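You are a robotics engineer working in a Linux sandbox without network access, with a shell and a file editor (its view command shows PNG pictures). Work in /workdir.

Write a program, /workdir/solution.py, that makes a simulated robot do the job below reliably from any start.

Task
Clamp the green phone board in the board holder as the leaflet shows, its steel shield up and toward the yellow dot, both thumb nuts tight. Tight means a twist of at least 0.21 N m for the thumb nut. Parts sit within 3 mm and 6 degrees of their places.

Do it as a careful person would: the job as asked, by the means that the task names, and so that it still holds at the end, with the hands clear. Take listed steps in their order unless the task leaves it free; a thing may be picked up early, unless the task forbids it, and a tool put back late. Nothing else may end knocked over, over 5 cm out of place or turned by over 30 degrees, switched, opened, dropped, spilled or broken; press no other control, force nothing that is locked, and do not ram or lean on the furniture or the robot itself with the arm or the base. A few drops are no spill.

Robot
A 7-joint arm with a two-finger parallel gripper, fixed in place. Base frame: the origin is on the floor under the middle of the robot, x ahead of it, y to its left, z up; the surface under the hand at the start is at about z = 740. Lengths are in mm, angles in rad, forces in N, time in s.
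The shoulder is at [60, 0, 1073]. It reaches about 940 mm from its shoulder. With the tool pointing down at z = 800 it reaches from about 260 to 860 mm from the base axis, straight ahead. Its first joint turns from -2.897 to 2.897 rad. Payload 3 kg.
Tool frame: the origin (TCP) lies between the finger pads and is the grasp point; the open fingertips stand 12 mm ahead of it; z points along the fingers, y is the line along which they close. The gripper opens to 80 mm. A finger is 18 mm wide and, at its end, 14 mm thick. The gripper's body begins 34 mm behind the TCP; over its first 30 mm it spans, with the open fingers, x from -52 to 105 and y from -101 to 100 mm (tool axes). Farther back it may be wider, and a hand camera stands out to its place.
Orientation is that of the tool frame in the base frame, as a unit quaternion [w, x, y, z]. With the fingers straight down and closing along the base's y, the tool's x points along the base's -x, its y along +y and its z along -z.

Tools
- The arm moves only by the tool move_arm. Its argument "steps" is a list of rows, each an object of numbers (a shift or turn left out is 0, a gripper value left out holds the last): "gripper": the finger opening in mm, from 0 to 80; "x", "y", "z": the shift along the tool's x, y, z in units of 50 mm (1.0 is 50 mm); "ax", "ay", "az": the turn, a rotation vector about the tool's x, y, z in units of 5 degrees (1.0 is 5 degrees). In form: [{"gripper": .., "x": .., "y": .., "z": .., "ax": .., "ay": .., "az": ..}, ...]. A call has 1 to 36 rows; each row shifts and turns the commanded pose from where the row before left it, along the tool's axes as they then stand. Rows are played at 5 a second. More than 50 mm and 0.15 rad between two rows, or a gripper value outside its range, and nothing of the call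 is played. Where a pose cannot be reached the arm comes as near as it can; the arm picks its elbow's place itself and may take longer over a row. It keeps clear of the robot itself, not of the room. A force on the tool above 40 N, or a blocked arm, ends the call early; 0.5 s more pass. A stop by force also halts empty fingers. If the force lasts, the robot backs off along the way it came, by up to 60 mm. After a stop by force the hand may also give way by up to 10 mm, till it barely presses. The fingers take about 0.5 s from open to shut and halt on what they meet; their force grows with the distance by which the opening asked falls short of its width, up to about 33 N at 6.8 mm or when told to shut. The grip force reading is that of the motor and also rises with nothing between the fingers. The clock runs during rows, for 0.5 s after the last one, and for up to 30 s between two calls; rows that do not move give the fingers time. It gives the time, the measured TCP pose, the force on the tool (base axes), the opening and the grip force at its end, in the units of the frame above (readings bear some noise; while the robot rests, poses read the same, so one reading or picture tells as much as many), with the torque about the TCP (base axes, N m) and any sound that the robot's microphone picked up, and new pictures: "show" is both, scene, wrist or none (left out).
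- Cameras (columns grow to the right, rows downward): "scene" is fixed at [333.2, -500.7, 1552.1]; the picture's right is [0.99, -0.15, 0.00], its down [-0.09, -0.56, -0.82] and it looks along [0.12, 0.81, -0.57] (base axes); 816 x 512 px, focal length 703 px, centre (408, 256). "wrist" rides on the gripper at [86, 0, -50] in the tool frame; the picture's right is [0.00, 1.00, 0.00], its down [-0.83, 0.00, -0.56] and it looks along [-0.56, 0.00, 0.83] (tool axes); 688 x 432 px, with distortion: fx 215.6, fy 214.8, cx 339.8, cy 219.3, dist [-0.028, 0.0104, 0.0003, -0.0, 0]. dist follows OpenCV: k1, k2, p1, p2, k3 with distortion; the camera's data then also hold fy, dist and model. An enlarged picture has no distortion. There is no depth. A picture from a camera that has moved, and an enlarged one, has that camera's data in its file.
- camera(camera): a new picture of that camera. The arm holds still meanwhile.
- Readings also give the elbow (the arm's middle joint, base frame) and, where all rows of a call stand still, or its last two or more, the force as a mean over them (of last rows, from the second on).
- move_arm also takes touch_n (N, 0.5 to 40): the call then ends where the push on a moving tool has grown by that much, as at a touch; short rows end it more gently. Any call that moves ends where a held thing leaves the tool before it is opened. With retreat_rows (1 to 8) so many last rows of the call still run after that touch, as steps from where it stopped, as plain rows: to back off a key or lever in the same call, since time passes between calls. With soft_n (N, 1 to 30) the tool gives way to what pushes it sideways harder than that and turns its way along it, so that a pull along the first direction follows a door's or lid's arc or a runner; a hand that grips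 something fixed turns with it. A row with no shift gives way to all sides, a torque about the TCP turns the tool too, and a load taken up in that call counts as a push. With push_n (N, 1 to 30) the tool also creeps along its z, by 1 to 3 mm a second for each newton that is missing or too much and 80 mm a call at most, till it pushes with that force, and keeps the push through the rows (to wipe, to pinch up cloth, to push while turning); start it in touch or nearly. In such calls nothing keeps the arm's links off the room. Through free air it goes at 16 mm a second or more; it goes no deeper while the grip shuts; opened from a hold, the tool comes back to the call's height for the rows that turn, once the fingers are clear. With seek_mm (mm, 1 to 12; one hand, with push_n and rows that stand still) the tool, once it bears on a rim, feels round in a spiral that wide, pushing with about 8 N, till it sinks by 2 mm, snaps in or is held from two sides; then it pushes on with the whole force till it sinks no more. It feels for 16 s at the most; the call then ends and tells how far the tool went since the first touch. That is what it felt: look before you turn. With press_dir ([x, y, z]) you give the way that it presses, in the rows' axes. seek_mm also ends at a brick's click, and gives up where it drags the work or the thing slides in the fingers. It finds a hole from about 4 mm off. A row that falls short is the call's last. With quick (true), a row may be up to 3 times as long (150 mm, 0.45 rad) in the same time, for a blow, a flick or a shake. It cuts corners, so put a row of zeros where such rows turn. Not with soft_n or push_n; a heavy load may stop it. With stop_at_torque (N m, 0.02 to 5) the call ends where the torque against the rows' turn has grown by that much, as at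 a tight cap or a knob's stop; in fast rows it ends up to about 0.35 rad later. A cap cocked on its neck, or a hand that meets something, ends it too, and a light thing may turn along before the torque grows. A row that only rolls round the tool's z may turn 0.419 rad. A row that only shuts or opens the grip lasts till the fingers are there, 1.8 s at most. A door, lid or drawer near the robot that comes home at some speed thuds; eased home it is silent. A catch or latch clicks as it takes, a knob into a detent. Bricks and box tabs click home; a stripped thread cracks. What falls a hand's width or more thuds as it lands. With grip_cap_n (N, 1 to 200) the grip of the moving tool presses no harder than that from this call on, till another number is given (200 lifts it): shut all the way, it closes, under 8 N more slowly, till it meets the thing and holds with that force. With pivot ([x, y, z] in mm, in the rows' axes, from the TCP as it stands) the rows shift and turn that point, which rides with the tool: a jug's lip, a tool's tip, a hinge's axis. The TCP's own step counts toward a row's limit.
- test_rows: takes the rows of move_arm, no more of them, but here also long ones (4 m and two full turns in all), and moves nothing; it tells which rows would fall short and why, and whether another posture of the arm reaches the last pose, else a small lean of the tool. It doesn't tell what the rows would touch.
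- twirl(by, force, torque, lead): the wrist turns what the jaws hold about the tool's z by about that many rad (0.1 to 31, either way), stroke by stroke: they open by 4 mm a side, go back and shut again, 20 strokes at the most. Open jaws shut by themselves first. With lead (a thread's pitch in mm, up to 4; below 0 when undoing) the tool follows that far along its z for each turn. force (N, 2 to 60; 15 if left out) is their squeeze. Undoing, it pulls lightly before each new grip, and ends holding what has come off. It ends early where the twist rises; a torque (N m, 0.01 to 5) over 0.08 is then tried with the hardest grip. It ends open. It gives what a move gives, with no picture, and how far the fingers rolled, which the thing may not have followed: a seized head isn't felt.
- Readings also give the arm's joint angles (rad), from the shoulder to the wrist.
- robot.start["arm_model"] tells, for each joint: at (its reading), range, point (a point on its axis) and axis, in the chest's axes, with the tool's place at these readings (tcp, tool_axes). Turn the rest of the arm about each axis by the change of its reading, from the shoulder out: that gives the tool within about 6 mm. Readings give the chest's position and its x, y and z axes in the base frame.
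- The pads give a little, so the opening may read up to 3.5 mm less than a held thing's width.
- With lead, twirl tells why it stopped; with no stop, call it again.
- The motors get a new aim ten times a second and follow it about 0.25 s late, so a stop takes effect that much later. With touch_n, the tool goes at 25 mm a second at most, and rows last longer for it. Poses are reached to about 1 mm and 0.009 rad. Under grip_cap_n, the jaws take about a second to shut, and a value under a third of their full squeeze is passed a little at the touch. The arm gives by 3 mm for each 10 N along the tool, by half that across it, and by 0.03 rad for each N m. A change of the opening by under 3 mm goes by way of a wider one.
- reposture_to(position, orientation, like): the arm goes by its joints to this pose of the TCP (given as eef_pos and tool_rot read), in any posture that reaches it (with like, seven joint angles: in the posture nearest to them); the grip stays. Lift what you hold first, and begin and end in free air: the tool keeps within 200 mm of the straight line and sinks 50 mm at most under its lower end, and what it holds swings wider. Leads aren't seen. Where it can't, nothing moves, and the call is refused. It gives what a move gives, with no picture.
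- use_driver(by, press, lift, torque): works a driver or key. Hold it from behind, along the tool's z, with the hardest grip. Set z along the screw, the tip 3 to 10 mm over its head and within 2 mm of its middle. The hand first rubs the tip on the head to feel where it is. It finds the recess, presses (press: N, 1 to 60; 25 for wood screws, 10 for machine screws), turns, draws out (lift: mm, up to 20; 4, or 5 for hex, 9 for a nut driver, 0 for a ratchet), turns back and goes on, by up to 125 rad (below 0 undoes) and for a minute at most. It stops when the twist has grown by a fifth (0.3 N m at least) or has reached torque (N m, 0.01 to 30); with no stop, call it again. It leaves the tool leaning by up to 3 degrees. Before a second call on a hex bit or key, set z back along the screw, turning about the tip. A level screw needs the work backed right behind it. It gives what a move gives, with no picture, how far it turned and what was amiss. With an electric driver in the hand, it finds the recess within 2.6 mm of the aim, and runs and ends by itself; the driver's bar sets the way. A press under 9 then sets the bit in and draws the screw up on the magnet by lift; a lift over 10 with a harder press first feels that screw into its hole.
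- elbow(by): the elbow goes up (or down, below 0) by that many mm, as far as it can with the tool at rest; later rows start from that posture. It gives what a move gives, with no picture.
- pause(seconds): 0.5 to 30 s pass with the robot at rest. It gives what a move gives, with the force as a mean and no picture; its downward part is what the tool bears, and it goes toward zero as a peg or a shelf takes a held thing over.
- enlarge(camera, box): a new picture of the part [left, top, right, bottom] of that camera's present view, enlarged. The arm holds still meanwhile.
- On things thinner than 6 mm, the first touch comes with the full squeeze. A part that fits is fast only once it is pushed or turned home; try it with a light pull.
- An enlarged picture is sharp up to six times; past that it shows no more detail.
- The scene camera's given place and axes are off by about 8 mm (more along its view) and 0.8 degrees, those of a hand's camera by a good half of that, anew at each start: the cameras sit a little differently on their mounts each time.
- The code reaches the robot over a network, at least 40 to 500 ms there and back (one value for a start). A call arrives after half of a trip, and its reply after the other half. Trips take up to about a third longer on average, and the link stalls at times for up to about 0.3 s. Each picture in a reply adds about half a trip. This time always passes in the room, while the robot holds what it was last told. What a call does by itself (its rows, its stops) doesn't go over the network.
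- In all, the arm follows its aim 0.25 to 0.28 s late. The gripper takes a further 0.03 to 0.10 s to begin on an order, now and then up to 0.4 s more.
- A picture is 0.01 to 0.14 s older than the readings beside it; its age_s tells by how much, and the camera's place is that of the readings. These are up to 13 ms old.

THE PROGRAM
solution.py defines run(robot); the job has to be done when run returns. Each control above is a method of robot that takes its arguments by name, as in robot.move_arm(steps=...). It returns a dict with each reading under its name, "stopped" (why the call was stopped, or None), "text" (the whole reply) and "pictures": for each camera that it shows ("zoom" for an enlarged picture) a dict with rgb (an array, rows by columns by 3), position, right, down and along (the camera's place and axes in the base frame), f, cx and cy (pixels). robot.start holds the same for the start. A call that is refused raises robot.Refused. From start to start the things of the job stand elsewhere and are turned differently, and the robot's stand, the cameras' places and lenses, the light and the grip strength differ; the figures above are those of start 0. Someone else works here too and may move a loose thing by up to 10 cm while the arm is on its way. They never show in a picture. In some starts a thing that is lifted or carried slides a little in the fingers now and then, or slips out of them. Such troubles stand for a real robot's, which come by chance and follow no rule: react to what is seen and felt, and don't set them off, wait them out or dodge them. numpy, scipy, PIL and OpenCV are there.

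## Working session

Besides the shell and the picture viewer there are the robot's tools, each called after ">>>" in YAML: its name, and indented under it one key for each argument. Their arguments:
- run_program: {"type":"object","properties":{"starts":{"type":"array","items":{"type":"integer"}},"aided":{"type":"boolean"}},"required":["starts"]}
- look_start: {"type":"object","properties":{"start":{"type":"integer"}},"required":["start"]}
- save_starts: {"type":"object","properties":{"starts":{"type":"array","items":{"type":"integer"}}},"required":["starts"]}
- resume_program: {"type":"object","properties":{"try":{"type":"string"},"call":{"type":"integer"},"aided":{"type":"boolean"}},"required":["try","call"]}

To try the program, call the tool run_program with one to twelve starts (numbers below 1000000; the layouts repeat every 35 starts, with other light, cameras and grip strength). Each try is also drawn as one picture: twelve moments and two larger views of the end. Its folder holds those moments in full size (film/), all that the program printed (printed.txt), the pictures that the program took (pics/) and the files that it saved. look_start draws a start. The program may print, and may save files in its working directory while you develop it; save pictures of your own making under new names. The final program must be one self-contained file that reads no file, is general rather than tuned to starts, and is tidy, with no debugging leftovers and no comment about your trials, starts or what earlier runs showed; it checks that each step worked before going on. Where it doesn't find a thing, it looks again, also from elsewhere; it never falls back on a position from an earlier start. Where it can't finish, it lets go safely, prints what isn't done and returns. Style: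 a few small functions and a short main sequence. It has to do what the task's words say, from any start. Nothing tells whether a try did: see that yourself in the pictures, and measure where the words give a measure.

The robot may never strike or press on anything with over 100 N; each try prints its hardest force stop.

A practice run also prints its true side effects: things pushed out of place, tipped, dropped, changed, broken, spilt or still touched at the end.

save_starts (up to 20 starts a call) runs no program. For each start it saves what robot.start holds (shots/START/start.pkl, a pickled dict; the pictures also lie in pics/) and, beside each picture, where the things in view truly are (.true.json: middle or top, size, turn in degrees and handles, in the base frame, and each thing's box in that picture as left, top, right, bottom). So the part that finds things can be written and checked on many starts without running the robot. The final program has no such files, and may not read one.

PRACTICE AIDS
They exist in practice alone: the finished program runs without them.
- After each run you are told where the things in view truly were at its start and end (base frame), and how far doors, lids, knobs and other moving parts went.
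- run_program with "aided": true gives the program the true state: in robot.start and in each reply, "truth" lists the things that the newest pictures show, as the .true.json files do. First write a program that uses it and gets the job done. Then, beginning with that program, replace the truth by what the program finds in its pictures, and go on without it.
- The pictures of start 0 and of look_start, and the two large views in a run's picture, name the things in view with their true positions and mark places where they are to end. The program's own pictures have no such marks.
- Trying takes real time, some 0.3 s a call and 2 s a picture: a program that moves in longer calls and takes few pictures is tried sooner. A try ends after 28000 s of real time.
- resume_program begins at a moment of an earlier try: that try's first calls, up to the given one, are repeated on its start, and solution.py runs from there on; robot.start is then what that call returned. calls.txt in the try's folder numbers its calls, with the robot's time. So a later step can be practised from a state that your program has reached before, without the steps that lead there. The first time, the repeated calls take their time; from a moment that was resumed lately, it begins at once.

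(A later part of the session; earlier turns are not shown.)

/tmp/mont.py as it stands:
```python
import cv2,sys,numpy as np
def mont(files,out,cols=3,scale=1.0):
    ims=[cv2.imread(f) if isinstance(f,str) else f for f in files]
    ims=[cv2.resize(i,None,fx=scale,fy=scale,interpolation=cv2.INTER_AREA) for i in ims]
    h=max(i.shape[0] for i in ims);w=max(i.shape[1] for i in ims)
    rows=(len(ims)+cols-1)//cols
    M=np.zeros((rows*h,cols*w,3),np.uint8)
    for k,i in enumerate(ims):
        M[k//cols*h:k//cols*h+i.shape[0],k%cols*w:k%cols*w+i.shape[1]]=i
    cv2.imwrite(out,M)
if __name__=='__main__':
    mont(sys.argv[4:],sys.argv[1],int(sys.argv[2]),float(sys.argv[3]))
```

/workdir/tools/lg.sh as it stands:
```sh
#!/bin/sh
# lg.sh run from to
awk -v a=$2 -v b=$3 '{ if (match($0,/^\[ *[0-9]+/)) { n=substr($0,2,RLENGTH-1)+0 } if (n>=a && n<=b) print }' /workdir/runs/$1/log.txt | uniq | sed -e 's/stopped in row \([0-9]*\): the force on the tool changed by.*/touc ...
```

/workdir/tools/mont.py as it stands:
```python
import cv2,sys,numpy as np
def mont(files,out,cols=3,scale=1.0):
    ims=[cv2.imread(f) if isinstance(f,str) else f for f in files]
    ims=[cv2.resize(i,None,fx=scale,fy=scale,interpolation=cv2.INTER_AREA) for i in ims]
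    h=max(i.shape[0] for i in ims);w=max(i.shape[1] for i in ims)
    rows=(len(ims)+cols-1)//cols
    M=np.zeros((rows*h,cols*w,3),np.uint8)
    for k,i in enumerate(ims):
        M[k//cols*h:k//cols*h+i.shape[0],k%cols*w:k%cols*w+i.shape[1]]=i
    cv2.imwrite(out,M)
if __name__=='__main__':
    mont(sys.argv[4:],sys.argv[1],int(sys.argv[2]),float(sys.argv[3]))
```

```bash
cd /workdir; cat src/e_arm.py src/f_bench.py src/g_plan.py
```

```text
# ---------------------------------------------------------------- the arm

class Trouble(Exception):
    """A step did not work out."""


def hand_pose(position, heading, pitch=0.0, roll=0.0):
    """The tool pointing down, its camera looking along heading; a pitch above zero swings the fingers toward the camera."""
    return flat(*position, heading) @ pose(turn=(0, np.pi, 0)) @ pose(turn=(0, pitch, 0)) @ pose(turn=(roll, 0, 0))


def bearing(point):
    return np.arctan2(*(point[:2] - SHOULDER[:2])[::-1])


def wrist_turn(T):
    """How far the last joint stands from the middle of its range."""
    return (yaw_of(T) - bearing(apply(T, (0, 0, -207))) - np.pi / 4) % (2 * np.pi) - np.pi


def reachable(T, spare=0.0):
    x, y, z = apply(inv(T), SHOULDER)
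    outward = T[:2, 2] @ unit(T[:2, 3] - SHOULDER[:2])
    return 300 < np.hypot(z + 207, np.hypot(x, y) - 88) < 715 - spare and abs(wrist_turn(T)) < 2.68 and abs(outward) < 0.65


def within_reach(T):
    """The pose, drawn toward the robot as far as the arm needs."""
    for _ in range(30):
        if not reachable(T, 10):
            T = pose(apply(flat(yaw=bearing(T[:3, 3])), (-10, 0, 0))) @ T
    return T


def path(A, B, step):
    """Poses on the straight way from A to B, turning the way round that the wrist allows."""
    swing = wrist_turn(B) - wrist_turn(A) + bearing(apply(B, (0, 0, -207))) - bearing(apply(A, (0, 0, -207)))
    lean = turn_of(inv(flat(yaw=swing) @ A) @ B)
    count = int(max(apart(A, B) / step, (abs(swing) + np.linalg.norm(lean)) / 0.135)) + 1
    poses = []
    for t in np.linspace(0, 1, count + 1):
        poses.append(flat(yaw=t * swing) @ A @ pose(turn=t * lean))
        poses[-1][:3, 3] = (1 - t) * A[:3, 3] + t * B[:3, 3]
    return poses


def rows_along(poses):
    steps = [inv(a) @ b for a, b in zip(poses, poses[1:])]
    return [dict(zip(("x", "y", "z", "ax", "ay", "az"), map(float, (*s[:3, 3] / 50, *np.degrees(turn_of(s)) / 5)))) for s in steps]


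class Arm:
    """The robot's calls in terms of tool poses, reckoned in the frame of the hand camera's readings."""

    def __init__(self, robot):
        self.robot, self.mount, self.offset, self.held = robot, np.eye(4), np.zeros(3), None
        self.note(robot.start)

    def note(self, reply):
        w, x, y, z = reply["tool_rot"]
        self.reply, self.opening = reply, reply["gripper_width"]
        self.T = pose(reply["eef_pos"] + self.offset, Rotation.from_quat((x, y, z, w)).as_rotvec())
        return reply["stopped"]

    def play(self, rows, **options):
        """Plays rows of any number; returns why they were stopped, or None."""
        for first in range(0, len(rows), 36):
            if self.note(self.robot.move_arm(steps=rows[first:first + 36], **options)):
                return self.reply["stopped"]
        return None

    def move(self, *targets):
        poses = [self.T]
        for target in targets:
            poses += path(poses[-1], target, 20 if self.held else 40)[1:] + [target]
        stopped = self.play(rows_along(poses + poses[-1:]))
        if stopped or apart(self.T, targets[-1]) > 8:
            raise Trouble(f"the arm did not get to its pose ({stopped})")

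    def settle(self, target):
        """Goes to a pose close by, and corrects till it is met."""
        for _ in range(4):
            self.move(target)
            if apart(self.T, target) < 0.55:
                return

    def feel(self, target, force):
        """Goes up or down toward the target till something pushes back; returns how far it fell short."""
        way = np.sign(target[2, 3] - self.T[2, 3])
        self.play(rows_along(path(self.T, target, 4)), touch_n=force)
        return way * (target[2, 3] - self.T[2, 3])

    def grip(self, opening):
        for _ in range(3):
            if not self.play([{"gripper": float(opening)}, {"z": 0.0}]):
                return

    def clear(self, T):
        """The pose, raised till the hand and what it holds pass over everything on the holder."""
        load = [Thing(self.held.part, T @ self.held.in_hand)] if self.held else []
        return raised(T, max(0, 64 - lowest(Thing(hand_shape(80), T), *load)))

    def look(self, points=None):
        """A picture from the hand camera, enlarged round the given points if there are any."""
        if points is None:
            picture = self.robot.camera(camera="wrist")["pictures"]["wrist"]
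        else:
            lens = View(self.robot.start["pictures"]["wrist"], self.mount)
            lens.reported = self.T @ CAMERA_IN_TOOL
            pixels = np.clip(lens.project(points), 0, lens.size)
            half = max(*(np.ptp(pixels, axis=0) / lens.size / 2 + 0.012), 1 / 12) * lens.size
            middle = np.clip((pixels.min(0) + pixels.max(0)) / 2, half, lens.size - half)
            frame = np.clip([middle - half, middle + half], 0, lens.size)
            picture = self.robot.enlarge(camera="wrist", box=[int(v) for v in frame.flat])["pictures"]["zoom"]
        view = View(picture, self.mount, round(self.opening))
        self.T = view.reported @ inv(CAMERA_IN_TOOL)
        self.offset = self.T[:3, 3] - self.reply["eef_pos"]
        return view


def viewpoint(point, heading, height, back, pitch=0.0, roll=0.0):
    """The tool pose that puts the camera so high above a point and so far back from it."""
    T = hand_pose(apply(flat(*point, heading), (-back, 0, height)), heading, pitch, roll)
    return T @ pose(-CAMERA_IN_TOOL[:3, 3])


# ---------------------------------------------------------------- finding things

LOOKOUTS = ((0, 0, 0), (130, -30, 0.5), (-130, -30, -0.5), (0, -120, 0.9))    # shift and turn from the base
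BASE_VIEWS = ((-1.0, 125, 70, 0, 0), (0.2, 190, 90, 0, 0.3), (1.2, 210, 0, 0.45, 0), (2.1, 125, 70, 0, 0), (3.2, 190, 60, 0, -0.3))
ALL_ROUND = np.radians(range(0, 360, 30))
LYING = (4, 4, 0.01, 1e-4, 1e-4, 0.1), (8, 4, 2, 1)     # spreads and reaches of a fit
ANYHOW = (5, 5, 5, 0.12, 0.12, 0.1), (8, 4, 2, 1.2)
NEARBY = (3, 3, 3, 0.06, 0.06, 0.06), (6, 3, 1.5, 0.8)
SNUG = (1.5, 1.5, 1.5, 0.03, 0.03, 0.04), (3, 1.5, 0.8)
ON_STUD = (0.3, 0.3, 3, 0.01, 0.01, 0.1), (5, 2.5, 1.2, 0.8)
HELD = (4, 1, 4, 0.05, 0.1, 0.05), (6, 3, 1.5, 0.8)


def around(thing, margin):
    """The corners of a box with a margin round a thing."""
    shape = thing.shape
    return apply(thing.T, shape.corners + margin * np.sign(shape.corners - shape.corners.mean(0)) * [1, 1, 0.3])


def lookout(base, x=0, y=0, turn=0):
    return within_reach(viewpoint(apply(base, (x, y, 0)), yaw_of(base) + np.pi / 2 + turn, 370, 110, 0.26))


def facing_robot(T):
    return T if (T - pose(SHOULDER))[:2, 3] @ T[:2, 1] > 0 else T @ flat(yaw=np.pi)


def find_base(arm):
    """Looks for the holder's plate with the scene camera, and then at each likely place with the hand camera."""
    for _ in range(3):
        top = TopMap(View(arm.robot.camera(camera="scene")["pictures"]["scene"]), SHOULDER, 950, BASE_Z, 4)
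        for _, guess in top.rectangles(top.masks["grey"], top.masks["table"], BASE.size[:2], 3, 36):
            arm.move(raised(arm.T, max(0, TABLE_Z + 330 - arm.T[2, 3])), lookout(facing_robot(guess)))
            near = TopMap(arm.look(), guess[:3, 3], 230, BASE_Z, 2)
            guess = facing_robot(near.rectangles(near.masks["grey"], 1 - near.masks["grey"], BASE.size[:2], 1, 60)[0][1])
            view = arm.look(around(Thing(BASE, guess), 25))
            found = fit_base(guess, [view])
            if found.outline > 0.6 and found.circles > 0.3:
                return found, view
    raise Trouble("the board holder is not to be seen")


def fit_base(T, views):
    return fit(BASE, T, views, (8, 8, 0.01, 1e-5, 1e-5, 0.03), (12, 6, 3, 1.5, 1.2), mount_spread=(3, 3, 9, 0.009, 0.009, 0.009))


def measure_base(arm):
    """Views the plate from all sides: that gives its pose and how the hand camera sits on its mount."""
    found, view = find_base(arm)
    views, middle = [view], found.T[:3, 3]
    for heading, *stance in BASE_VIEWS:
        arm.mount = found.mount
        arm.move(within_reach(viewpoint(middle, bearing(middle) + heading, *stance)))
        views.append(arm.look(around(Thing(BASE, found.T), 15)))
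        found = fit_base(found.T, views)
    if found.outline < 0.65:
        raise Trouble("the views of the board holder do not agree")
    arm.mount = found.mount
    return found.T


def find_leaflet(view, base):
    """The leaflet leans back from the straight edge where the table's colour ends behind the holder."""
    top = TopMap(view, base[:3, 3], 420, TABLE_Z, 2)
    strip = np.stack(np.meshgrid(np.arange(-150, 151, 6), np.arange(2, 30, 3), 0), -1).reshape(-1, 3)
    edges = [base @ flat(0, y, -12, turn) for y in range(70, 340, 3) for turn in np.arange(-0.6, 0.61, 0.03)]
    edge = max(edges, key=lambda T: np.mean(top.at(top.masks["table"], apply(T, strip * [1, -1, 1])) - top.at(top.masks["table"], apply(T, strip))))
    return Thing(LEAFLET, edge @ pose(turn=(-0.42, 0, 0)))


def find_dot(view, base):
    """Toward which end of the plate the yellow dot lies: 1 or -1."""
    top = TopMap(view, base[:3, 3], 120, BASE_Z, 1)
    on_plate = apply(inv(base), top.points[top.masks["brass"] > 0])
    on_plate = on_plate[np.all(abs(on_plate[:, :2]) < (60, 37), 1)]
    if len(on_plate) < 25:
        raise Trouble("the yellow dot is not to be seen")
    return np.sign(np.median(on_plate[:, 0]))


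def laid(part, guess, eye, turns, yaws, height=0):
    """A part in each of some turns, resting at a height over the table on the line of sight to a guess."""
    ray, poses = (eye - guess[:3, 3]) / (eye[2] - guess[2, 3]), []
    for turn, yaw in itertools.product(turns, yaws):
        T = flat(*guess[:3, 3], yaw_of(guess) + yaw) @ pose(turn=turn) @ pose(-part.middle)
        poses.append(pose(ray * (height - lowest(Thing(part, T)))) @ T)
    return poses


def recognise(part, guess, view, others, seats):
    """The part's pose near a guess: in a seat, lying or standing on the table, or else tilted or on top of something."""
    eye, level = view.camera[:3, 3], [(0, 0, 0), *part.flips]
    tilts = [*level, (0.3, 0, 0), (-0.3, 0, 0), (0, 0.15, 0), (0, -0.15, 0)]
    seats = [T @ flat(z=height, yaw=height / 17) for T in seats for height in ((0, 3, 6) if part is NUT else (0,))]
    stages = [([T for T in seats if apart(T, guess) < 45], *SNUG)]
    stages += [(laid(part, guess, eye, level, part.lookalikes), *LYING)] * (part is not BOARD)
    stages += [(laid(part, guess, eye, part.sides, ALL_ROUND), *ANYHOW)]
    stages += [(laid(part, guess @ flat(shift), eye, tilts, part.lookalikes, height), *ANYHOW)
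               for height in (0, 12, 25) for shift in (0, 15, -15)]
    return best_fit(part, stages, view, others)


def recognise_fallen(part, guess, view, others):
    """The pose of a part that lies any way up: fits from many turns, then again and again from round the best ones."""
    turns, random = [*part.flips, *part.sides, (0.6, 0, 0), (-0.6, 0, 0), (0, 0.5, 0), (0, -0.5, 0)], np.random.default_rng(0)
    starts = [T for height in (0, 12, 25) for T in laid(part, guess, view.camera[:3, 3], turns, ALL_ROUND, height)]
    for _ in range(4):
        fits = [fit(part, T, [view], *ANYHOW, others) for T in starts]
        fits.sort(key=lambda found: 10 * max(2, sunk(Thing(part, found.T), others)) - found.evidence)
        starts = [found.T @ pose(random.normal(0, 4 * k, 3), random.normal(0, 0.25 * k, 3)) for found in fits[:10] for k in [0] + 7 * [1]]
    return best_fit(part, [(starts, *ANYHOW)], view, others)


class Bench:
    """What is known to stand on the table."""

    def __init__(self, arm):
        self.arm, self.base = arm, measure_base(arm)
        self.seated, self.loose, self.tried, self.stand, self.top = [], [], [], None, None
        arm.move(lookout(self.base))
        self.leaflet = find_leaflet(arm.look(), self.base)
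        dot = find_dot(arm.look(around(Thing(BASE, self.base), 5)), self.base)
        ends = [self.base @ flat(yaw=turn) for turn in (0, np.pi)]
        self.seats = {BLOCK: [end @ flat(STUD_X - 2) for end in ends],
                      BOARD: [ends[int(dot > 0)] @ flat(z=12.1)],
                      BAR: [end @ flat(STUD_X - 2, 0, 13.7) for end in ends],
                      NUT: [end @ flat(STUD_X, 0, 21.7) for end in ends]}

    def free_seats(self, part):
        return [T for T in self.seats[part] if not any(thing.shape is part and apart(thing.T, T) < 20 for thing in self.seated)]

    def in_seat(self, thing):
        """Whether a part is level at one of its seats; a nut may still stand high on its stud."""
        off = min((inv(seat) @ thing.T for seat in self.seats[thing.shape]), key=lambda T: np.linalg.norm(T[:3, 3]))
        placed = np.hypot(*off[:2, 3]) < 2.5 and tilt_of(off) < 0.07
        return placed and (abs(off[2, 3]) < 12 if thing.shape is NUT else abs(off[2, 3]) < 2.2 and abs(yaw_of(off)) < 0.09)

    def knows(self, part, T, within):
        """Whether a known part of this kind is near the line of sight to a pose."""
        eye = apply(self.arm.T, CAMERA_IN_TOOL[:3, 3])
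        return any(thing.shape is part and np.linalg.norm(np.cross(thing.T[:3, 3] - eye, unit(T[:3, 3] - eye))) < within for thing in self.things())

    def things(self, but=None):
        return [thing for thing in (Thing(BASE, self.base), self.leaflet, self.stand, *self.seated, *self.loose) if thing and thing is not but]

    def travel(self, target):
        """Goes up, across and down to a pose; turns the hand over the holder where the straight way nears the leaflet."""
        start, end = self.arm.clear(self.arm.T), self.arm.clear(target)
        room = [gap(Thing(hand_shape(80), T), self.leaflet) if reachable(T) else -99 for T in path(start, end, 25)]
        if min(room) > min(15, room[0] - 2, room[-1] - 2):
            return self.arm.move(start, end, target)
        hub = apply(self.base, (0, -100, max(start[2, 3], end[2, 3]) - BASE_Z))
        self.arm.move(start, *(pose(hub, turn_of(T)) for T in (start, end)), end, target)

    def search(self, part, fallen=False):
        """Adds the loose parts of one kind that the last lookout shows."""
        mask, seats = self.top.masks[part.colour], self.free_seats(part)
        missing = len(seats)
        for score, guess in self.top.rectangles(mask, 1 - mask, part.size[:2], 6, 1 if part is NUT else 24):
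            if missing and score > (0.25 if fallen else 0.45) and not self.knows(part, guess, 0.75 * part.size[1]):
                view = self.arm.look(around(Thing(part, guess), 25))
                T = recognise_fallen(part, guess, view, self.things()) if fallen else recognise(part, guess, view, self.things(), seats)
                if T is not None and not self.knows(part, T, 12):
                    self.loose.append(Thing(part, T))
                    missing -= 1

    def search_stand(self):
        """The stand on which the board lies, and which it may hide for the most part."""
        black = self.top.masks["black"]
        for _, guess in self.top.rectangles(np.maximum(black, 0.6 * self.top.masks["green"]), 1 - black, STAND.size[:2], 3):
            view = self.arm.look(around(Thing(STAND, guess), 25))
            starts = [flat(*guess[:2, 3], TABLE_Z, yaw_of(guess)) @ flat(x, y) for x in (-7, 0, 7) for y in (-7, 0, 7)]
            found = max((fit(STAND, T, [view], *LYING, self.things()) for T in starts), key=lambda found: found.evidence)
            if found.outline > 0.45:
                return Thing(STAND, found.T)
        return None

    def survey(self, wanted, first):
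        """Finds the loose parts afresh, from one lookout after another till there are some of the wanted kind; returns these."""
        for fallen, shift in itertools.product((False, True), np.roll(LOOKOUTS, -first, 0)):
            self.travel(lookout(self.base, *shift))
            self.arm.grip(80)
            self.top, self.loose = TopMap(self.arm.look(), apply(self.base, (0, -40, 0)), 450, TABLE_Z + 10, 2), []
            before_leaflet = apply(inv(self.leaflet.T), self.top.points)[..., 1] < 0
            self.top.masks = {name: mask * before_leaflet for name, mask in self.top.masks.items()}
            for part in self.seats:
                self.search(part)
            if fallen:
                self.search(wanted, fallen)
            self.stand = self.stand or self.search_stand()
            found = [thing for thing in self.loose if thing.shape is wanted]
            if found:
                break
        return found


# ---------------------------------------------------------------- choosing grasps and places

PITCHES = (0, 0.15, -0.15, 0.23, 0.3, -0.3, 0.38, -0.38, 0.46, 0.54, 0.62, 0.9, 1.1, 1.25)
PITCHED_HANDS = np.array([hand_pose((0, 0, 0), 0, pitch) for pitch in np.arange(-0.4, 1.45, 0.05)])
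TWISTS = (0.25, -0.25, 0.5, -0.5, 0.75, -0.75)
DETOUR = 60     # the cost of putting a part down on the way, to take it anew


class Grasp(NamedTuple):
    part: Part
    in_hand: np.ndarray
    width: float
    opening: float
    twist: float        # by how much the closing fingers turn the part

    def hand_at(self, T):
        return T @ inv(self.in_hand)

    def hand_for(self, thing):
        return self.hand_at(thing.T @ flat(yaw=self.twist))


def grasps(thing):
    """All ways to take a thing that keep the hand above the table, as (cost, grasp), the plainest first."""
    part, found = thing.shape, []
    for hold in (hold for hold in part.holds if tilt_of(thing.T @ hold.frame) < 0.8):
        ways = [(place, 0) for place in hold.places] + [(0, twist) for twist in TWISTS if part is BAR and hold.width < 30]
        for (place, twist), pitch, bite, spare in itertools.product(ways, PITCHES, hold.bites, (12, 5)):
            opening = round((hold.width + 19 * np.sin(abs(twist))) / np.cos(twist) + spare)
            T = thing.T @ hold.frame @ hand_pose((place, 0, 12 * np.cos(pitch) + 9 * np.sin(abs(pitch)) - bite), 0, pitch)
            lift = max(0, 0.1 - lowest(Thing(hand_shape(opening), T)))
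            if bite - lift > 0.7 * min(hold.bites):
                cost = (15 + 80 / bite) * abs(pitch) + 0.5 * abs(place) + 2 * (hold.bites[0] - bite + lift) + 0.5 * (12 - spare)
                cost += 40 * abs(twist) ** 0.5 + 20 * tilt_of(thing.T @ hold.frame)
                found.append((cost, Grasp(part, inv(raised(T, lift)) @ thing.T, hold.width, opening, twist)))
    return sorted(found, key=lambda option: option[0])


def crowding(things, T, opening):
    """The cost of bringing the hand down to a pose: it grows as the room shrinks, and is endless where it cannot be done."""
    hand = Thing(hand_shape(opening), T)
    if lowest(hand) < -2 or not (reachable(T) and reachable(raised(T, 60))):
        return np.inf
    room = min(gap(hand, thing) for thing in things)
    return np.inf if room < 0.4 else 0.4 * max(0, 5 - room) ** 2 + 0.3 * abs(wrist_turn(T))


def best_place(things, grasp, places):
    """Of places given as (cost, pose), the one where the held part is best put: (cost, pose)."""
    options = [(cost + crowding(things, grasp.hand_at(T), round(grasp.width + 6)), T) for cost, T in places]
    return min(options, key=lambda option: option[0], default=(np.inf, None))


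def open_seats(bench, part):
    return [(0, T @ flat(yaw=k * np.pi / 3)) for T in bench.free_seats(part) for k in range(6 if part is NUT else 1)]


def set_down(grasp):
    """The held part on the table, as near upright as the hand's pitch can bring it: (what is still amiss, pose)."""
    loads = PITCHED_HANDS @ grasp.in_hand
    hand, part = ((poses[:, 2, :3] @ shape.vertices.T + poses[:, 2, 3:]).min(1)
                  for shape, poses in ((hand_shape(grasp.opening), PITCHED_HANDS), (grasp.part, loads)))
    amiss = np.arccos(np.clip(loads[:, 2, 2], -1, 1)) + 0.1 * np.maximum(0, part - hand)
    best = amiss.argmin()
    return amiss[best], raised(loads[best], TABLE_Z - min(hand[best], part[best]))


def spare_places(bench, grasp):
    """Where a part can wait for a better grasp: the board's stand, and bare spots of the table in easy reach."""
    top, middle, rest = bench.top, apply(bench.base, (0, -120, 0)), set_down(grasp)[1]
    bare = top.share(top.masks["table"], 2 * [grasp.part.size.max() + 60], 0)[::12, ::12] > 0.98
    spots = sorted(top.points[::12, ::12][bare], key=lambda point: np.linalg.norm(point - middle))[:8]
    yaw = yaw_of(bench.free_seats(grasp.part)[0]) - yaw_of(rest)
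    places = [(10 + 3 * abs(turn), flat(*spot[:2], 0, yaw + turn) @ rest) for spot in spots for turn in np.radians(range(-180, 180, 45))]
    if grasp.part is BOARD and bench.stand:
        places += [(0, bench.stand.T @ flat(z=12, yaw=turn)) for turn in (0, np.pi)]
    return places


def best_grasp(bench, thing):
    """The grasp that suits both the thing's place and a seat, or else brings it nearest to that: (cost, grasp).
    One that has been tried in vain costs more."""
    others, seats, best = bench.things(but=thing), open_seats(bench, thing.shape), (np.inf, None)
    for cost, grasp in grasps(thing):
        hand = Thing(hand_shape(grasp.opening), grasp.hand_for(thing))
        if cost < best[0]:
            cost += crowding(others, hand.T, grasp.opening) + 15 * sum(alike(hand.T, T, 5) for T in bench.tried)
        if cost < best[0] and gap(hand, thing) > -1.6:
            cost += min(best_place(others, grasp, seats)[0], DETOUR * (1 + 2 * set_down(grasp)[0]))
            best = (cost, grasp) if cost < best[0] else best
    return best
```

```bash
cd /workdir; cat src/h_hand.py src/i_nut.py
```

```text
# ---------------------------------------------------------------- handling parts

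def inspect(bench, thing, snug=False):
    """The thing as a close look shows it, with the hand above it."""
    part, view, others = thing.shape, bench.arm.look(around(thing, 12)), bench.things(but=thing)
    stages = [([T for T in bench.free_seats(part) if apart(T, thing.T) < 6] + [thing.T] * snug, *SNUG)]
    if tilt_of(thing.T) < 0.03 and abs(lowest(thing)) < 1.5:
        stages.append(([flat(*thing.T[:2, 3], TABLE_Z, yaw_of(thing.T))], *LYING))
    T = best_fit(part, stages + [([thing.T], *NEARBY)], view, others)
    if T is None:
        T = recognise(part, flat(*apply(thing.T, part.middle), yaw_of(thing.T)), view, others, [])
    if T is None:
        raise Trouble(f"the {part.name} is not seen where it should be")
    return Thing(part, T)


def approach(bench, found):
    """Brings the hand above one of the parts found, one that lies on the holder or else the easiest: (thing, grasp)."""
    arm, thing = bench.arm, min(found, key=lambda thing: best_grasp(bench, thing)[0] - 20 * lowest(thing))
    bench.loose = [other for other in bench.loose if other is not thing]
    for _ in range(3):
        grasp = best_grasp(bench, thing)[1]
        above = raised(grasp.hand_for(thing), 55) if grasp else within_reach(hand_pose(thing.T[:3, 3] + (0, 0, 90), bearing(thing.T[:3, 3]) + 2))
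        if alike(arm.T, above, 15):
            break
        bench.travel(above)
        thing = inspect(bench, thing)
    return thing, grasp


def check_hold(arm):
    """Sees how the part really sits between the pads."""
    part, in_hand = arm.held.part, arm.held.in_hand
    view = arm.look(around(Thing(part, arm.T @ in_hand), 15))
    slid = [arm.T @ pose((x, 0, z), (0, lean, 0)) @ in_hand for x in (-7, 0, 7) for z in (-7, 0, 7) for lean in (-0.2, 0, 0.2)]
    T = best_fit(part, [(starts, *HELD) for starts in ([arm.T @ in_hand], slid)], view, [], arm.T)
    if T is None:
        raise Trouble(f"the {part.name} has shifted in the fingers")
    arm.held = arm.held._replace(in_hand=inv(arm.T) @ T)
    return arm.held


def pick(bench, thing, grasp):
    if grasp is None:
        raise Trouble(f"the hand cannot get at the {thing.shape.name}")
    arm, goal = bench.arm, grasp.hand_for(thing)
    bench.tried.append(goal)
    arm.grip(grasp.opening)
    arm.settle(raised(goal, 22))
    if arm.feel(goal, 4) > 2.5:
        raise Trouble(f"the fingers met something beside the {thing.shape.name}")
    if apart(arm.T, goal) > 0.8:
        arm.move(goal)
    arm.grip(0)
    grasp = grasp._replace(in_hand=inv(arm.T) @ goal @ grasp.in_hand)
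    if not grasp.width - 6 < arm.opening < grasp.width + 2.5 or arm.feel(raised(arm.T, 25), 14) > 5 or arm.reply["stopped"]:
        raise Trouble(f"the {thing.shape.name} did not come along")
    arm.held = grasp
    check_hold(arm)
    bench.tried.pop()


def feed(arm, goal, slack):
    """Lowers the hand to a pose, giving way sideways where the part rubs; tells whether it got within slack of it."""
    for force in (5, 8, 11, 11):
        short = arm.feel(raised(goal, -1.5), force) - 1.5
        if short < slack - 2 or not arm.reply["stopped"]:
            break
        goal = flat(*np.clip(0.15 * np.array(arm.reply["force"][:2]), -1, 1)) @ goal
    return short < slack


def release(arm):
    """Opens the fingers a little and lifts them off."""
    arm.held = None
    arm.grip(min(80, round(arm.opening + 6.5)))
    arm.move(raised(arm.T, 40))


def let_go(arm):
    """Lowers whatever the fingers hold till it rests, and lifts the hand clear."""
    if arm.opening > 5 and arm.reply["finger_force"] > 10:
        arm.feel(raised(arm.T, -lowest(Thing(hand_shape(round(arm.opening)), arm.T))), 2.5)
        release(arm)
    arm.held = None
    arm.move(arm.clear(arm.T))


def put_aside(bench):
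    """Empties the hand, if it can where the part is easy to take anew."""
    arm, grasp = bench.arm, bench.arm.held
    try:
        if grasp and arm.opening > 5:
            cost, place = best_place(bench.things(), grasp, spare_places(bench, grasp))
            if cost < np.inf:
                bench.travel(grasp.hand_at(raised(place, 20)))
    finally:
        let_go(arm)


def put_in(bench):
    """Lines the held part up over a free seat and feeds it down; returns it as it is then seen."""
    arm, grasp, part = bench.arm, bench.arm.held, bench.arm.held.part
    for _ in range(4):
        cost, seat = best_place(bench.things(), grasp, open_seats(bench, part))
        if cost == np.inf:
            break
        over = raised(seat, BASE_Z + part.entry + 2 - seat[2, 3])
        bench.travel(grasp.hand_at(raised(over, 14)))
        grasp = check_hold(arm)
        if best_place(bench.things(), grasp, [(0, seat)])[0] < np.inf:
            arm.settle(grasp.hand_at(over))
            if feed(arm, grasp.hand_at(seat), 11.5 if part is NUT else 3):
                thing = Thing(part, arm.T @ grasp.in_hand)
                release(arm)
                return inspect(bench, thing, snug=True)
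    raise Trouble(f"the {part.name} has to be taken anew")


# ---------------------------------------------------------------- tightening

TWIST_AIM, TWIST_LEAST = 0.30, 0.22     # N m; both above the 0.21 asked for


def hand_at_nut(seat, height, turn=0.0):
    """The hand round a nut that stands so high over its seat, the wrist so far from the middle of its range."""
    return hand_pose(apply(seat, (0, 0, height + 17)), bearing(seat[:3, 3]) + np.pi / 4 + turn)


def nut_height(bench, seat, guess):
    """Lifts the open hand off a nut and sees how high this still stands over its seat."""
    bench.arm.grip(42)
    bench.travel(hand_at_nut(seat, guess + 30))
    view = bench.arm.look(around(Thing(NUT, raised(seat, guess)), 12))
    stages = [([seat @ flat(z=height, yaw=turn) for turn in NUT.lookalikes], *ON_STUD) for height in (guess, 0, 6)]
    T = best_fit(NUT, stages, view, [Thing(BASE, bench.base)])
    if T is None:
        raise Trouble("a thumb nut is not seen on its stud")
    return T[2, 3] - seat[2, 3]


def final_twist(arm):
    """Turns the nut on in small steps with the hardest grip; returns the highest twist measured."""
    arm.grip(0)
    highest = 0.0
    for _ in range(22):
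        twists = []
        while len(twists) < 4 and sum(twists) >= 0.18 * len(twists):
            arm.play([{"az": 0.0 if twists else 1.0}])
            twists.append(arm.reply["ft_torque"][2])
        highest = max(highest, np.mean(twists))
        if highest > TWIST_AIM:
            break
    return highest


def tighten(bench, nut):
    """Runs a nut down its stud and twists it; tells whether it is then down and tight."""
    arm, seat = bench.arm, min(bench.seats[NUT], key=lambda T: apart(T, nut.T))
    height, snug = nut_height(bench, seat, nut.T[2, 3] - seat[2, 3]), False
    for _ in range(12):
        arm.settle(hand_at_nut(seat, height, 0.9 * snug))
        if snug:
            snug, twist = False, final_twist(arm)
        else:
            stopped = arm.note(arm.robot.twirl(by=14, force=15, torque=0.2, lead=1))
            height = max(0, height - arm.reply["fingers rolled"] / (2 * np.pi))
            snug, twist = bool(stopped) or height == 0, 0
        height = nut_height(bench, seat, height)
        if twist > TWIST_LEAST and height < 1.5:
            return True
    return False


# ---------------------------------------------------------------- the job

def install(bench, part):
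    """Puts one more part of a kind into the holder, starting over where a step goes wrong; tells whether it is fast."""
    for attempt in range(12):
        try:
            put_aside(bench)
            found = bench.survey(part, attempt // 2)
            if not found:
                break
            thing, grasp = approach(bench, found)
            if not bench.in_seat(thing):
                pick(bench, thing, grasp)
                thing = put_in(bench)
            if bench.in_seat(thing):
                fast = part is not NUT or tighten(bench, thing)
                bench.seated.append(thing)
                return fast
        except Trouble as trouble:
            print("Starting over:", trouble)
    raise Trouble(f"a {part.name} is not in its place")


def check_board(bench):
    """A last look, from above: the board has to be where it was put."""
    board = next(thing for thing in bench.seated if thing.shape is BOARD)
    bench.travel(hand_pose(apply(board.T, (0, 0, 80)), yaw_of(bench.base) + np.pi / 2))
    if not bench.in_seat(inspect(bench, board, snug=True)):
        raise Trouble("the phone board has left its place")


def run(robot):
    arm = Arm(robot)
    try:
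        bench = Bench(arm)
        fast = [install(bench, part) for part in (BLOCK, BLOCK, BOARD, BAR, BAR, NUT, NUT)]
        check_board(bench)
        bench.travel(lookout(bench.base))
        if not all(fast):
            raise Trouble("a thumb nut is not tight")
    except (Trouble, robot.Refused) as trouble:
        print("Not done:", trouble)
        with contextlib.suppress(Trouble, robot.Refused):
            let_go(arm)
```

```bash
cd /workdir; ls runs/019_start40; cat runs/019_start40/printed.txt | head -40; tools/lg.sh 019_start40 140 300 170 | grep -v "move_arm" | head -150
```

```text
calls.txt
film
film.png
fits.pkl
log.txt
pics
printed.txt
solution.py
Starting over: the jaw block is not seen where it should be
[473  811.5]   STOPPED move_arm stopped in row 15: the held thing left the tool; the commanded pose is now the measured one
Not done: a clamp bar is not in its place
[474  816.7] cpu 109
[149 238.4] survey clamp bar [('p bar', 205, -66, -12, 0), ('p bar', 179, -162, -12, 60), ('b nut', -234, -77, -12, 51), ('b nut', -152, 4, -12, 62)] stand [ -0.06 -150.1
[149 238.4] grasp clamp bar 7.9 (([ -0 , -0 , 13.5, -0 , 0 , 180 ]), 36)
[149 238.4] grasp clamp bar 8.2 (([ 0 , 0 , 13.5, -0 , 0 , 180 ]), 36)
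[149 238.4] grasp clamp bar 7.9 (([ -0 , -0 , 13.5, -0 , 0 , 180 ]), 36)
[151 248.3] inspect [203.75 -65.82 -12 0.13 0 -0 ] moved [-0.79 0.5 0 -0.08 0 0 ] q=0.90/0.97
[151 248.3] grasp clamp bar 7.9 (([ 0 , -0 , 13.5, -0 , 0 , 180 ]), 36)
[156 255.6] settle off [ 0.08 -0.44 0.07] [-0.34 0.39 0.02]
[157 257.5] feel 4 off [-1.32 0.06 -0.33] F [0.1, -0.8, 0.3] [0.0, -0.01, -0.01] None
[160 262.2] feel 14 off [0.1 0.5 1 ] F [0.8, 0.3, 0.3] [0.03, 0.03, 0.01] None
[161 262.2] hold [ 0.45 0.05 12.9 -0.14 0.12 -179.88] change [ 0.24 0.15 0.17 0.16 -0.14 0.14] q=0.90/0.98 w 23.7
Starting over: the clamp bar has to be taken anew
[161 262.2] ASIDE [-179.86 -0.12 -0.12]
[162 268.7] LET GO q=0.90/0.98 [203.7 -65.25 14.36 0.18 -0.14 0.1 ] 23.7 27.8 [-118.09 -185.64 19.56 0.15 0.21 179.91]
[163 270.8] feel 2.5 off [-0.1 -0.1 1.29] F [-0.2, -0.9, 0.7] [-0.01, -0.01, 0.01] touch 5
[173 280.1] survey clamp bar [('p bar', -118, -186, -12, 0), ('p bar', 179, -161, -12, 60), ('b nut', -234, -77, -12, 53)] stand [ -0.06 -150.12 -12 179.96]
[173 280.1] grasp clamp bar 7.7 (([ -0 , 0 , 13.5, -0 , 0 , 180 ]), 36)
[173 280.1] grasp clamp bar 8.2 (([ 0 , -0 , 13.5, 0 , 0 , 180 ]), 36)
[173 280.1] grasp clamp bar 7.7 (([ -0 , 0 , 13.5, -0 , 0 , 180 ]), 36)
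[175 292.4] inspect [-118.7 -185.78 -12 0.13 0 -0 ] moved [-0.32 -0.09 0 -0.14 0 -0 ] q=0.90/0.98
[175 292.4] grasp clamp bar 7.7 (([ -0 , 0 , 13.5, -0 , 0 , 180 ]), 36)
[180 299.6] settle off [ 0.42 -0.52 -0.13] [ 0.04 0.11 -0.09]
[181 301.4] feel 4 off [-0.38 -0.02 1.47] F [-1.0, 0.4, -0.3] [-0.04, -0.02, 0.03] None
[184 306.2] feel 14 off [-0.4 0 1 ] F [0.0, 0.3, -1.0] [-0.01, -0.02, -0.02] None
[185 306.2] hold [ 0.03 0.05 12.37 -0.25 -0.14 -179.98] change [-0.05 -0.35 0.51 0.16 -0.13 0.21] q=0.90/0.98 w 23.7
Starting over: the clamp bar has to be taken anew
[185 306.2] ASIDE [-179.75 0.14 -0.02]
[186 309.8] LET GO q=0.90/0.98 [-118.8 -186.4 14.55 0.18 -0.18 0.15] 23.7 28.2 [-170.57 -134.06 19.11 -0.1 -0.03 179.64]
[187 311.5] feel 2.5 off [1.3 0.3 1.34] F [-1.1, 0.2, -0.3] [0.02, 0.01, 0.01] None
[196 321.2] survey clamp bar [('p bar', -170, -133, -12, 0), ('p bar', 179, -161, -12, 60), ('b nut', -234, -77, -12, 52)] stand [ -0.06 -150.12 -12 179.96]
[196 321.2] grasp clamp bar 7.7 (([ -0 , -0 , 13.5, -0 , 0 , 180 ]), 36)
[196 321.2] grasp clamp bar 8.2 (([ 0 , 0 , 13.5, -0 , 0 , 180 ]), 36)
[196 321.2] grasp clamp bar 7.7 (([ -0 , -0 , 13.5, -0 , 0 , 180 ]), 36)
[198 329.9] inspect [-170.16 -133.59 -12 0.04 0 -0 ] moved [-0.31 -0.62 0 0.07 0 -0 ] q=0.89/0.98
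[198 329.9] grasp clamp bar 7.7 (([ 0 , 0 , 13.5, -0 , 0 , 180 ]), 36)
[203 337.2] settle off [-0.66 -0.19 0.2 ] [-0.17 0.19 0.01]
[204 339.1] feel 4 off [ 1.34 0.21 -0.9 ] F [-1.4, -0.2, 0.5] [0.0, -0.03, 0.0] None
[207 343.8] feel 14 off [-0.2 -1.1 -0.4] F [-0.7, 0.5, -0.2] [-0.01, 0.04, -0.01] None
[208 343.8] hold [ -0.17 -0.16 13.64 -0.09 0.07 -179 ] change [ 0.14 0.37 0.36 0.1 -0.09 -0.75] q=0.89/0.98 w 23.4
[210 351.1] hold [ -0.05 -0.19 13.82 -0.09 -0.05 -178.82] change [-0.15 -0.02 -0.18 -0 0.13 -0.17] q=0.85/0.84 w 23.4
[214 356.6] settle off [0.15 0.72 0.84] [ 0.17 0.01 -0.27]
[215 357.8] feel 5 off [-0.05 0.52 23.24] F [-0.4, -0.9, 0.9] [-0.02, -0.01, 0.03] touch 2
[216 359.7] feel 8 off [-0.29 -0.05 2.14] F [-1.2, 0.0, 2.9] [0.03, 0.0, 0.05] None
[219 362.5] inspect [ -70.86 -0.51 15.15 -179.52 0.32 -0.46] moved [ 0.84 0.18 0.82 0.09 -0.13 -0.23] q=0.86/0.81
[219 362.5] SEATED clamp bar True [ -70.86 -0.51 15.15 -179.52 0.32 -0.46] q=0.86/0.81
[226 370.5] survey clamp bar [('p bar', 179, -162, -12, 60), ('b nut', -152, 4, -12, 62), ('b nut', -234, -77, -12, 52)] stand [ -0.06 -150.12 -12 179.96]
[226 370.5] grasp clamp bar 8.2 (([ 0 , -0 , 13.5, -0 , 0 , 180 ]), 36)
[228 381.0] inspect [ 178.45 -161.46 -12 60.32 0 -0 ] moved [-0.2 0.66 0 0.03 0 -0 ] q=0.82/0.98
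[228 381.0] grasp clamp bar 8.2 (([ 0 , 0 , 13.5, -0 , 0 , 180 ]), 36)
[231 385.7] settle off [-0.11 0.23 -0.23] [-0.02 0.11 -0.19]
[232 387.6] feel 4 off [-0.61 1.03 -0.03] F [-0.7, 0.5, -0.4] [0.01, -0.04, -0.02] None
[235 392.4] feel 14 off [ 0.1 0 -0.1] F [-0.2, 0.2, 0.2] [0.05, -0.02, -0.01] None
[236 392.4] hold [ -0 0.06 13.07 -0.21 -0.14 179.92] change [ 0.03 -0.36 0.49 0.02 -0.07 -0.06] q=0.89/0.80 w 23.8
Starting over: the clamp bar has to be taken anew
[236 392.4] ASIDE [-179.79 0.14 0.09]
[237 398.3] LET GO q=0.89/0.80 [ 178.31 -161.37 13.32 60.24 -0.13 -0.09] 23.8 28.3 [-117.88 -184.23 22.6 -0.06 0.3 -179.88]
[238 400.5] feel 2.5 off [-0.1 0 1.59] F [0.2, 0.9, 0.4] [0.0, 0.03, 0.04] touch 6
[247 410.8] survey clamp bar [('p bar', -117, -185, -12, 0), ('b nut', -234, -77, -12, 50), ('b nut', -152, 4, -12, 63)] stand [ -0.06 -150.12 -12 179.96]
[247 410.8] grasp clamp bar 7.7 (([ -0 , -0 , 13.5, 0 , 0 , 180 ]), 36)
[249 419.4] inspect [-117.73 -184.31 -12 0.14 0 -0 ] moved [-0.44 0.26 0 -0.07 0 -0 ] q=0.88/0.97
[249 419.4] grasp clamp bar 7.7 (([ 0 , -0 , 13.5, -0 , 0 , 180 ]), 36)
[253 425.3] settle off [ 0.07 0.23 -0.22] [ 0.02 -0.26 0.16]
[254 427.2] feel 4 off [ 0.57 -0.37 0.28] F [0.0, 0.7, 0.2] [-0.01, 0.0, 0.0] None
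[256 430.6] feel 14 off [-0.3 0.8 0.3] F [0.3, 0.5, 0.2] [-0.02, -0.05, -0.02] None
[257 430.6] hold [ 0.97 0.1 13.06 -0.24 0.48 179.69] change [-0.05 0.14 0.61 -0.11 -0.21 0.08] q=0.89/0.98 w 23.4
Starting over: the clamp bar has to be taken anew
[257 430.6] ASIDE [-179.76 -0.48 0.31]
[258 434.2] LET GO q=0.89/0.98 [-118.33 -184.3 13.8 -0.07 -0.23 0.18] 23.7 28.1 [-151.8 -117.19 21.37 0.3 -0.15 179.94]
[259 436.2] feel 2.5 off [-0.5 0.8 4.02] F [0.4, 0.1, 1.0] [0.01, 0.02, -0.01] touch 6
[268 445.8] survey clamp bar [('p bar', -153, -117, -12, 0), ('b nut', -234, -77, -12, 53)] stand [ -0.06 -150.12 -12 179.96]
[268 445.8] grasp clamp bar 7.7 (([ -0 , 0 , 13.5, 0 , 0 , 180 ]), 36)
[270 456.9] inspect [-153.59 -117.29 -12 0.29 0 -0 ] moved [-0.25 -0.61 0 0.05 0 -0 ] q=0.90/0.98
[270 456.9] grasp clamp bar 7.7 (([ -0 , 0 , 13.5, -0 , 0 , 180 ]), 36)
[275 464.0] settle off [ 0.23 0.78 -0.2 ] [-0.41 -0.08 -0.24]
[276 465.9] feel 4 off [ 0.43 -0.32 0.9 ] F [-0.6, 0.8, -0.3] [-0.02, 0.01, 0.01] None
[279 470.5] feel 14 off [ 0.3 -0.7 0.2] F [0.2, -0.4, 0.2] [0.01, -0.02, 0.0] None
[280 470.5] hold [ -0.35 0.06 12.69 -0.31 0.18 -180 ] change [ 0.27 -0.46 0.41 0.06 -0.13 0.1 ] q=0.88/0.98 w 23.4
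Starting over: the clamp bar has to be taken anew
[280 470.5] ASIDE [-179.69 -0.18 -0.01]
[281 476.2] LET GO q=0.88/0.98 [-152.8 -117.79 13.6 0.29 -0.19 0.11] 23.4 27.9 [ 117.69 -114.63 21.78 -0.31 -0.02 -179.74]
[282 478.5] feel 2.5 off [ 0.2 -0.5 0.76] F [0.4, -0.5, -0.2] [-0.01, 0.01, 0.0] touch 6
[291 488.4] survey clamp bar [('p bar', 119, -115, -12, 0), ('b nut', -234, -76, -12, 53)] stand [ -0.06 -150.12 -12 179.96]
[291 488.4] grasp clamp bar 7.9 (([ -0 , -0 , 13.5, 0 , 0 , 180 ]), 36)
[293 500.4] inspect [ 118.41 -114.8 -12 -0.21 0 -0 ] moved [-0.56 -0.13 0 -0.12 0 -0 ] q=0.91/0.98
[293 500.4] grasp clamp bar 7.9 (([ 0 , 0 , 13.5, -0 , 0 , 180 ]), 36)
[296 505.0] settle off [-0.34 0.35 0.06] [-0.11 0.04 0 ]
[297 506.9] feel 4 off [-0.34 -1.15 -1.14] F [-0.6, -0.1, 1.6] [-0.04, 0.04, -0.02] None
[300 511.6] feel 14 off [-0.3 -0.1 1.7] F [-0.6, -0.6, 0.0] [-0.03, 0.02, 0.04] None
```

```bash
cd /workdir; cat tools/wrap.py; cat tools/dbg.py; cat tools/t2.py
```

```text
# ======== development wrapper
import pickle, time, traceback, warnings
warnings.simplefilter('ignore')
np.set_printoptions(precision=2, suppress=True, linewidth=220)
def p6(T): return np.r_[T[:3, 3], np.degrees(Rotation.from_matrix(T[:3, :3]).as_euler('ZYX'))]
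_S = dict(arm=None, calls=0, log=[], bench=None)
_print = print
def print(*a):
    with open('log.txt', 'a') as f: _print(*a, file=f)
    if any(w in ' '.join(map(str, a)) for w in ('Not done', 'Starting over', 'STOPPED', 'SOUND', 'Traceback', 'cpu')) and 'did not get to its pose (stopped' not in str(a) and 'taken anew' not in str(a): _print(' '.join(map(str, a))[:130 if 'Traceb' not in str(a) else 2000])
    elif 'TWIST' in ' '.join(map(str, a)): _print(*a[:5])
def say(*a): print(f"[{_S['calls']:3d} {_S['arm'].reply['time'] if _S['arm'] else 0:6.1f}]", *a)
def _wrap(owner, name, after=None, before=None):
    old = owner[name] if isinstance(owner, dict) else getattr(owner, name)
    def new(*a, **k):
        if before: before(*a, **k)
        r = old(*a, **k)
        if after: after(r, *a, **k)
        return r
    if isinstance(owner, dict): owner[name] = new
    else: setattr(owner, name, new)
_g = globals()
def rel(T): return p6(inv(_S['bench'].base) @ T) if _S['bench'] else p6(T)
_wrap(Arm, '__init__', lambda r, arm, robot: _S.update(arm=arm))
_wrap(Bench, '__init__', lambda r, b, arm: (_S.update(bench=b), say('base', p6(b.base), 'mount', p6(arm.mount), 'leaflet', rel(b.leaflet.T))))
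_wrap(Bench, 'survey', lambda r, b, w, n: say('survey', w.name, [(t.shape.name[-5:], *rel(t.T)[:6 if tilt_of(t.T) > .05 else 4].round().astype(int).tolist()) for t in b.loose], 'stand', b.stand and rel(b.stand.T)[:4]))
def _look(v, arm, points=None):
    _S['last'] = v
    v.call = _S['calls']
_wrap(Arm, 'look', _look)
def _fit(r, shape, T, views, spread, reaches, others=(), mount_spread=None):
    _S['fit'] = r
    _S['log'].append(dict(name=getattr(shape, 'name', 'base' if shape is BASE else 'stand'), T=T, call=views[-1].call, spread=spread, reaches=reaches, r=tuple(r), opening=views[-1].opening))
_wrap(_g, 'fit', _fit)
def q(): return f"q={_S['fit'].outline:.2f}/{_S['fit'].circles:.2f}"
_wrap(_g, 'inspect', lambda r, b, t, snug=0: say(' inspect', rel(r.T), 'moved', p6(inv(t.T) @ r.T), q()))
_wrap(_g, 'check_hold', lambda r, arm: say(' hold', p6(inv(r.in_hand)), 'change', p6(inv(_S['g'].in_hand) @ r.in_hand), q(), 'w', arm.opening), lambda arm: _S.update(g=arm.held))
_wrap(_g, 'best_grasp', lambda r, b, t: say(' grasp', t.shape.name, round(r[0], 1), r[1] and (p6(inv(r[1].in_hand)), r[1].opening)))
_wrap(Arm, 'feel', lambda r, arm, T, f, **k: say('  feel', f, 'off', (arm.T - T)[:3, 3], 'F', arm.reply['force'], arm.reply['ft_torque'], arm.reply['stopped']))
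_wrap(Arm, 'settle', lambda r, arm, T: say('  settle off', (arm.T - T)[:3, 3], np.degrees(turn_of(arm.T @ inv(T)))))
_wrap(_g, 'install', lambda r, b, p: say('SEATED', p.name, r, rel(b.seated[-1].T), q()))
_wrap(_g, 'nut_height', lambda r, b, s, g: say(' nut height', round(r, 2), 'guess', round(g, 2), q()))
_wrap(_g, 'final_twist', lambda r, arm: say('TWIST', round(r, 3), 'ff', arm.reply['finger_force'], _S.pop('tw', None)))
_wrap(_g, 'spare_places', before=lambda b, g: say(' ASIDE', p6(set_down(g)[1])[3:]))
_wrap(_g, 'let_go', before=lambda arm: arm.reply['finger_force'] > 10 and say(' LET GO', q(), rel(_S['fit'].T), arm.opening, arm.reply['finger_force'], rel(arm.T)))
def _best(r, *a, **k):
    for e in _S['log'][::-1]:
        if e['r'][0] is r: _S['fit'] = Fit(*e['r']); break
_wrap(_g, 'best_fit', _best)
class _Robot:
    def __init__(self, robot): self._r = robot
    def __getattr__(self, n):
        a = getattr(self._r, n)
        if n in ('start', 'Refused'): return a
        def call(**k):
            _S['calls'] += 1
            if time.process_time() - _S['t0'] > 420: raise KeyboardInterrupt
            r = a(**k)
            if n == 'twirl': say(' twirl', r['fingers rolled'], r['strokes'], r['stopped'])
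            elif r.get('stopped') and ('touch_n' not in k or 'as much as was asked' not in r['stopped']): say('  STOPPED', n, r['stopped'])
            if n == 'move_arm' and list(k['steps'][0]) == ['az']: _S['tw'] = _S.get('tw', '') + (f" |{r['gripper_width']}" if k['steps'][0]['az'] else '') + f" {r['ft_torque'][2]}"
            for line in r.get('text', '').split('\n'):
                if any(w in line for w in ('sound', 'thud', 'crack', 'click', 'heard')): say('  SOUND', line)
            return r
        return call
_run = run
def run(robot):
    t0 = _S['t0'] = time.process_time()
    try: _run(_Robot(robot))
    except Exception: print(traceback.format_exc())
    except KeyboardInterrupt: print('Not done: dev cpu cap')
    say('cpu', round(time.process_time() - t0))
    pickle.dump(_S['log'], open('fits.pkl', 'wb'))
import sys,glob,pickle,json,time,os
sys.path[:0]=['/workdir/tools']
from mont import mont
_src=''.join(open(f).read() for f in sorted(glob.glob('/workdir/src/*.py')))
exec(compile(_src,'lib','exec'))
np.set_printoptions(precision=2,suppress=True,linewidth=200)
def p6(T): return np.r_[T[:3,3],np.degrees(Rotation.from_matrix(T[:3,:3]).as_euler('ZYX'))]
def draw(view,things,others=(),s=1):
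    im=cv2.resize(view.picture['rgb'][...,::-1].copy(),None,fx=s,fy=s,interpolation=cv2.INTER_CUBIC)
    for shape,T in things:
        k=visible_edges(view,shape,T,others) if shape.edges is not None else None
        pts=shape.edges[k,0] if k is not None else shape.skin
        for u in view.project(apply(T,pts)):
            if abs(u).max()<5000: cv2.circle(im,(int((u[0]*s-.5)*16),int((u[1]*s-.5)*16)),14,(0,0,255),-1,cv2.LINE_AA,4)
    return im
def loadpic(path):
    j=json.load(open(path.replace('.png','.json')));j={k:(np.array(v) if isinstance(v,list) else v) for k,v in j.items()}
    j['rgb']=cv2.imread(path)[...,::-1].copy();return j
def runlog(run):
    """fits of a run with their views"""
    calls=[l.split() for l in open(f'/workdir/runs/{run}/calls.txt')]
    pc=[int(c[0]) for c in calls if c[3] in('enlarge','camera')]
    files=sorted(glob.glob(f'/workdir/runs/{run}/pics/*.png'),key=lambda f:int(os.path.basename(f).split('_')[0]));files=[f for f in files if not os.path.basename(f).startswith('000_')]
    if len(pc)>len(files): pc=pc[-len(files):];pc=[c-pc[0]+1 for c in pc]
    return dict(zip(pc,files)),pickle.load(open(f'/workdir/runs/{run}/fits.pkl','rb'))
SH={'base':BASE,'stand':STAND,**{p.name:p for p in (BLOCK,BOARD,BAR,NUT)}}
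def showfit(run,call,s=1):
    files,log=runlog(run);es=[e for e in log if e['call']==call]
    if not es: return cv2.imread(files[call])
    e=max(es,key=lambda e:e['r'][3] if len(e['r'])==5 else e['r'][1]+e['r'][2])
    v=View(loadpic(files[call]),e['r'][-1],e['opening'])
    im=draw(v,[(SH[e['name']],e['r'][0])],s=s)
    cv2.putText(im,f"{run} {call} {e['name']} {e['r'][1]:.2f}/{e['r'][2]:.2f}",(5,20),0,0.6,(0,255,255),2)
    return im
exec(open('/workdir/tools/dbg.py').read())
run=sys.argv[1];files,log=runlog(run);print(list(files)[:20])
off=int(sys.argv[2]);ims=[]
for c in map(int,sys.argv[3:]):
    es=[e for e in log if e['call']==c]
    print(c,len(es),[np.round(e['r'][1:4],2).tolist() for e in es[:1]+sorted(es,key=lambda e:-e['r'][3])[:3]])
    e=max(es,key=lambda e:e['r'][3]);v=View(loadpic(files[c+off]),e['r'][-1],e['opening'])
    ims.append(draw(v,[(SH[e['name']],e['r'][0])]))
while len(ims)%2: ims.append(ims[0]*0)
cv2.imwrite('/tmp/n.png',np.vstack([np.hstack(ims[k:k+2]) for k in range(0,len(ims),2)]))
```

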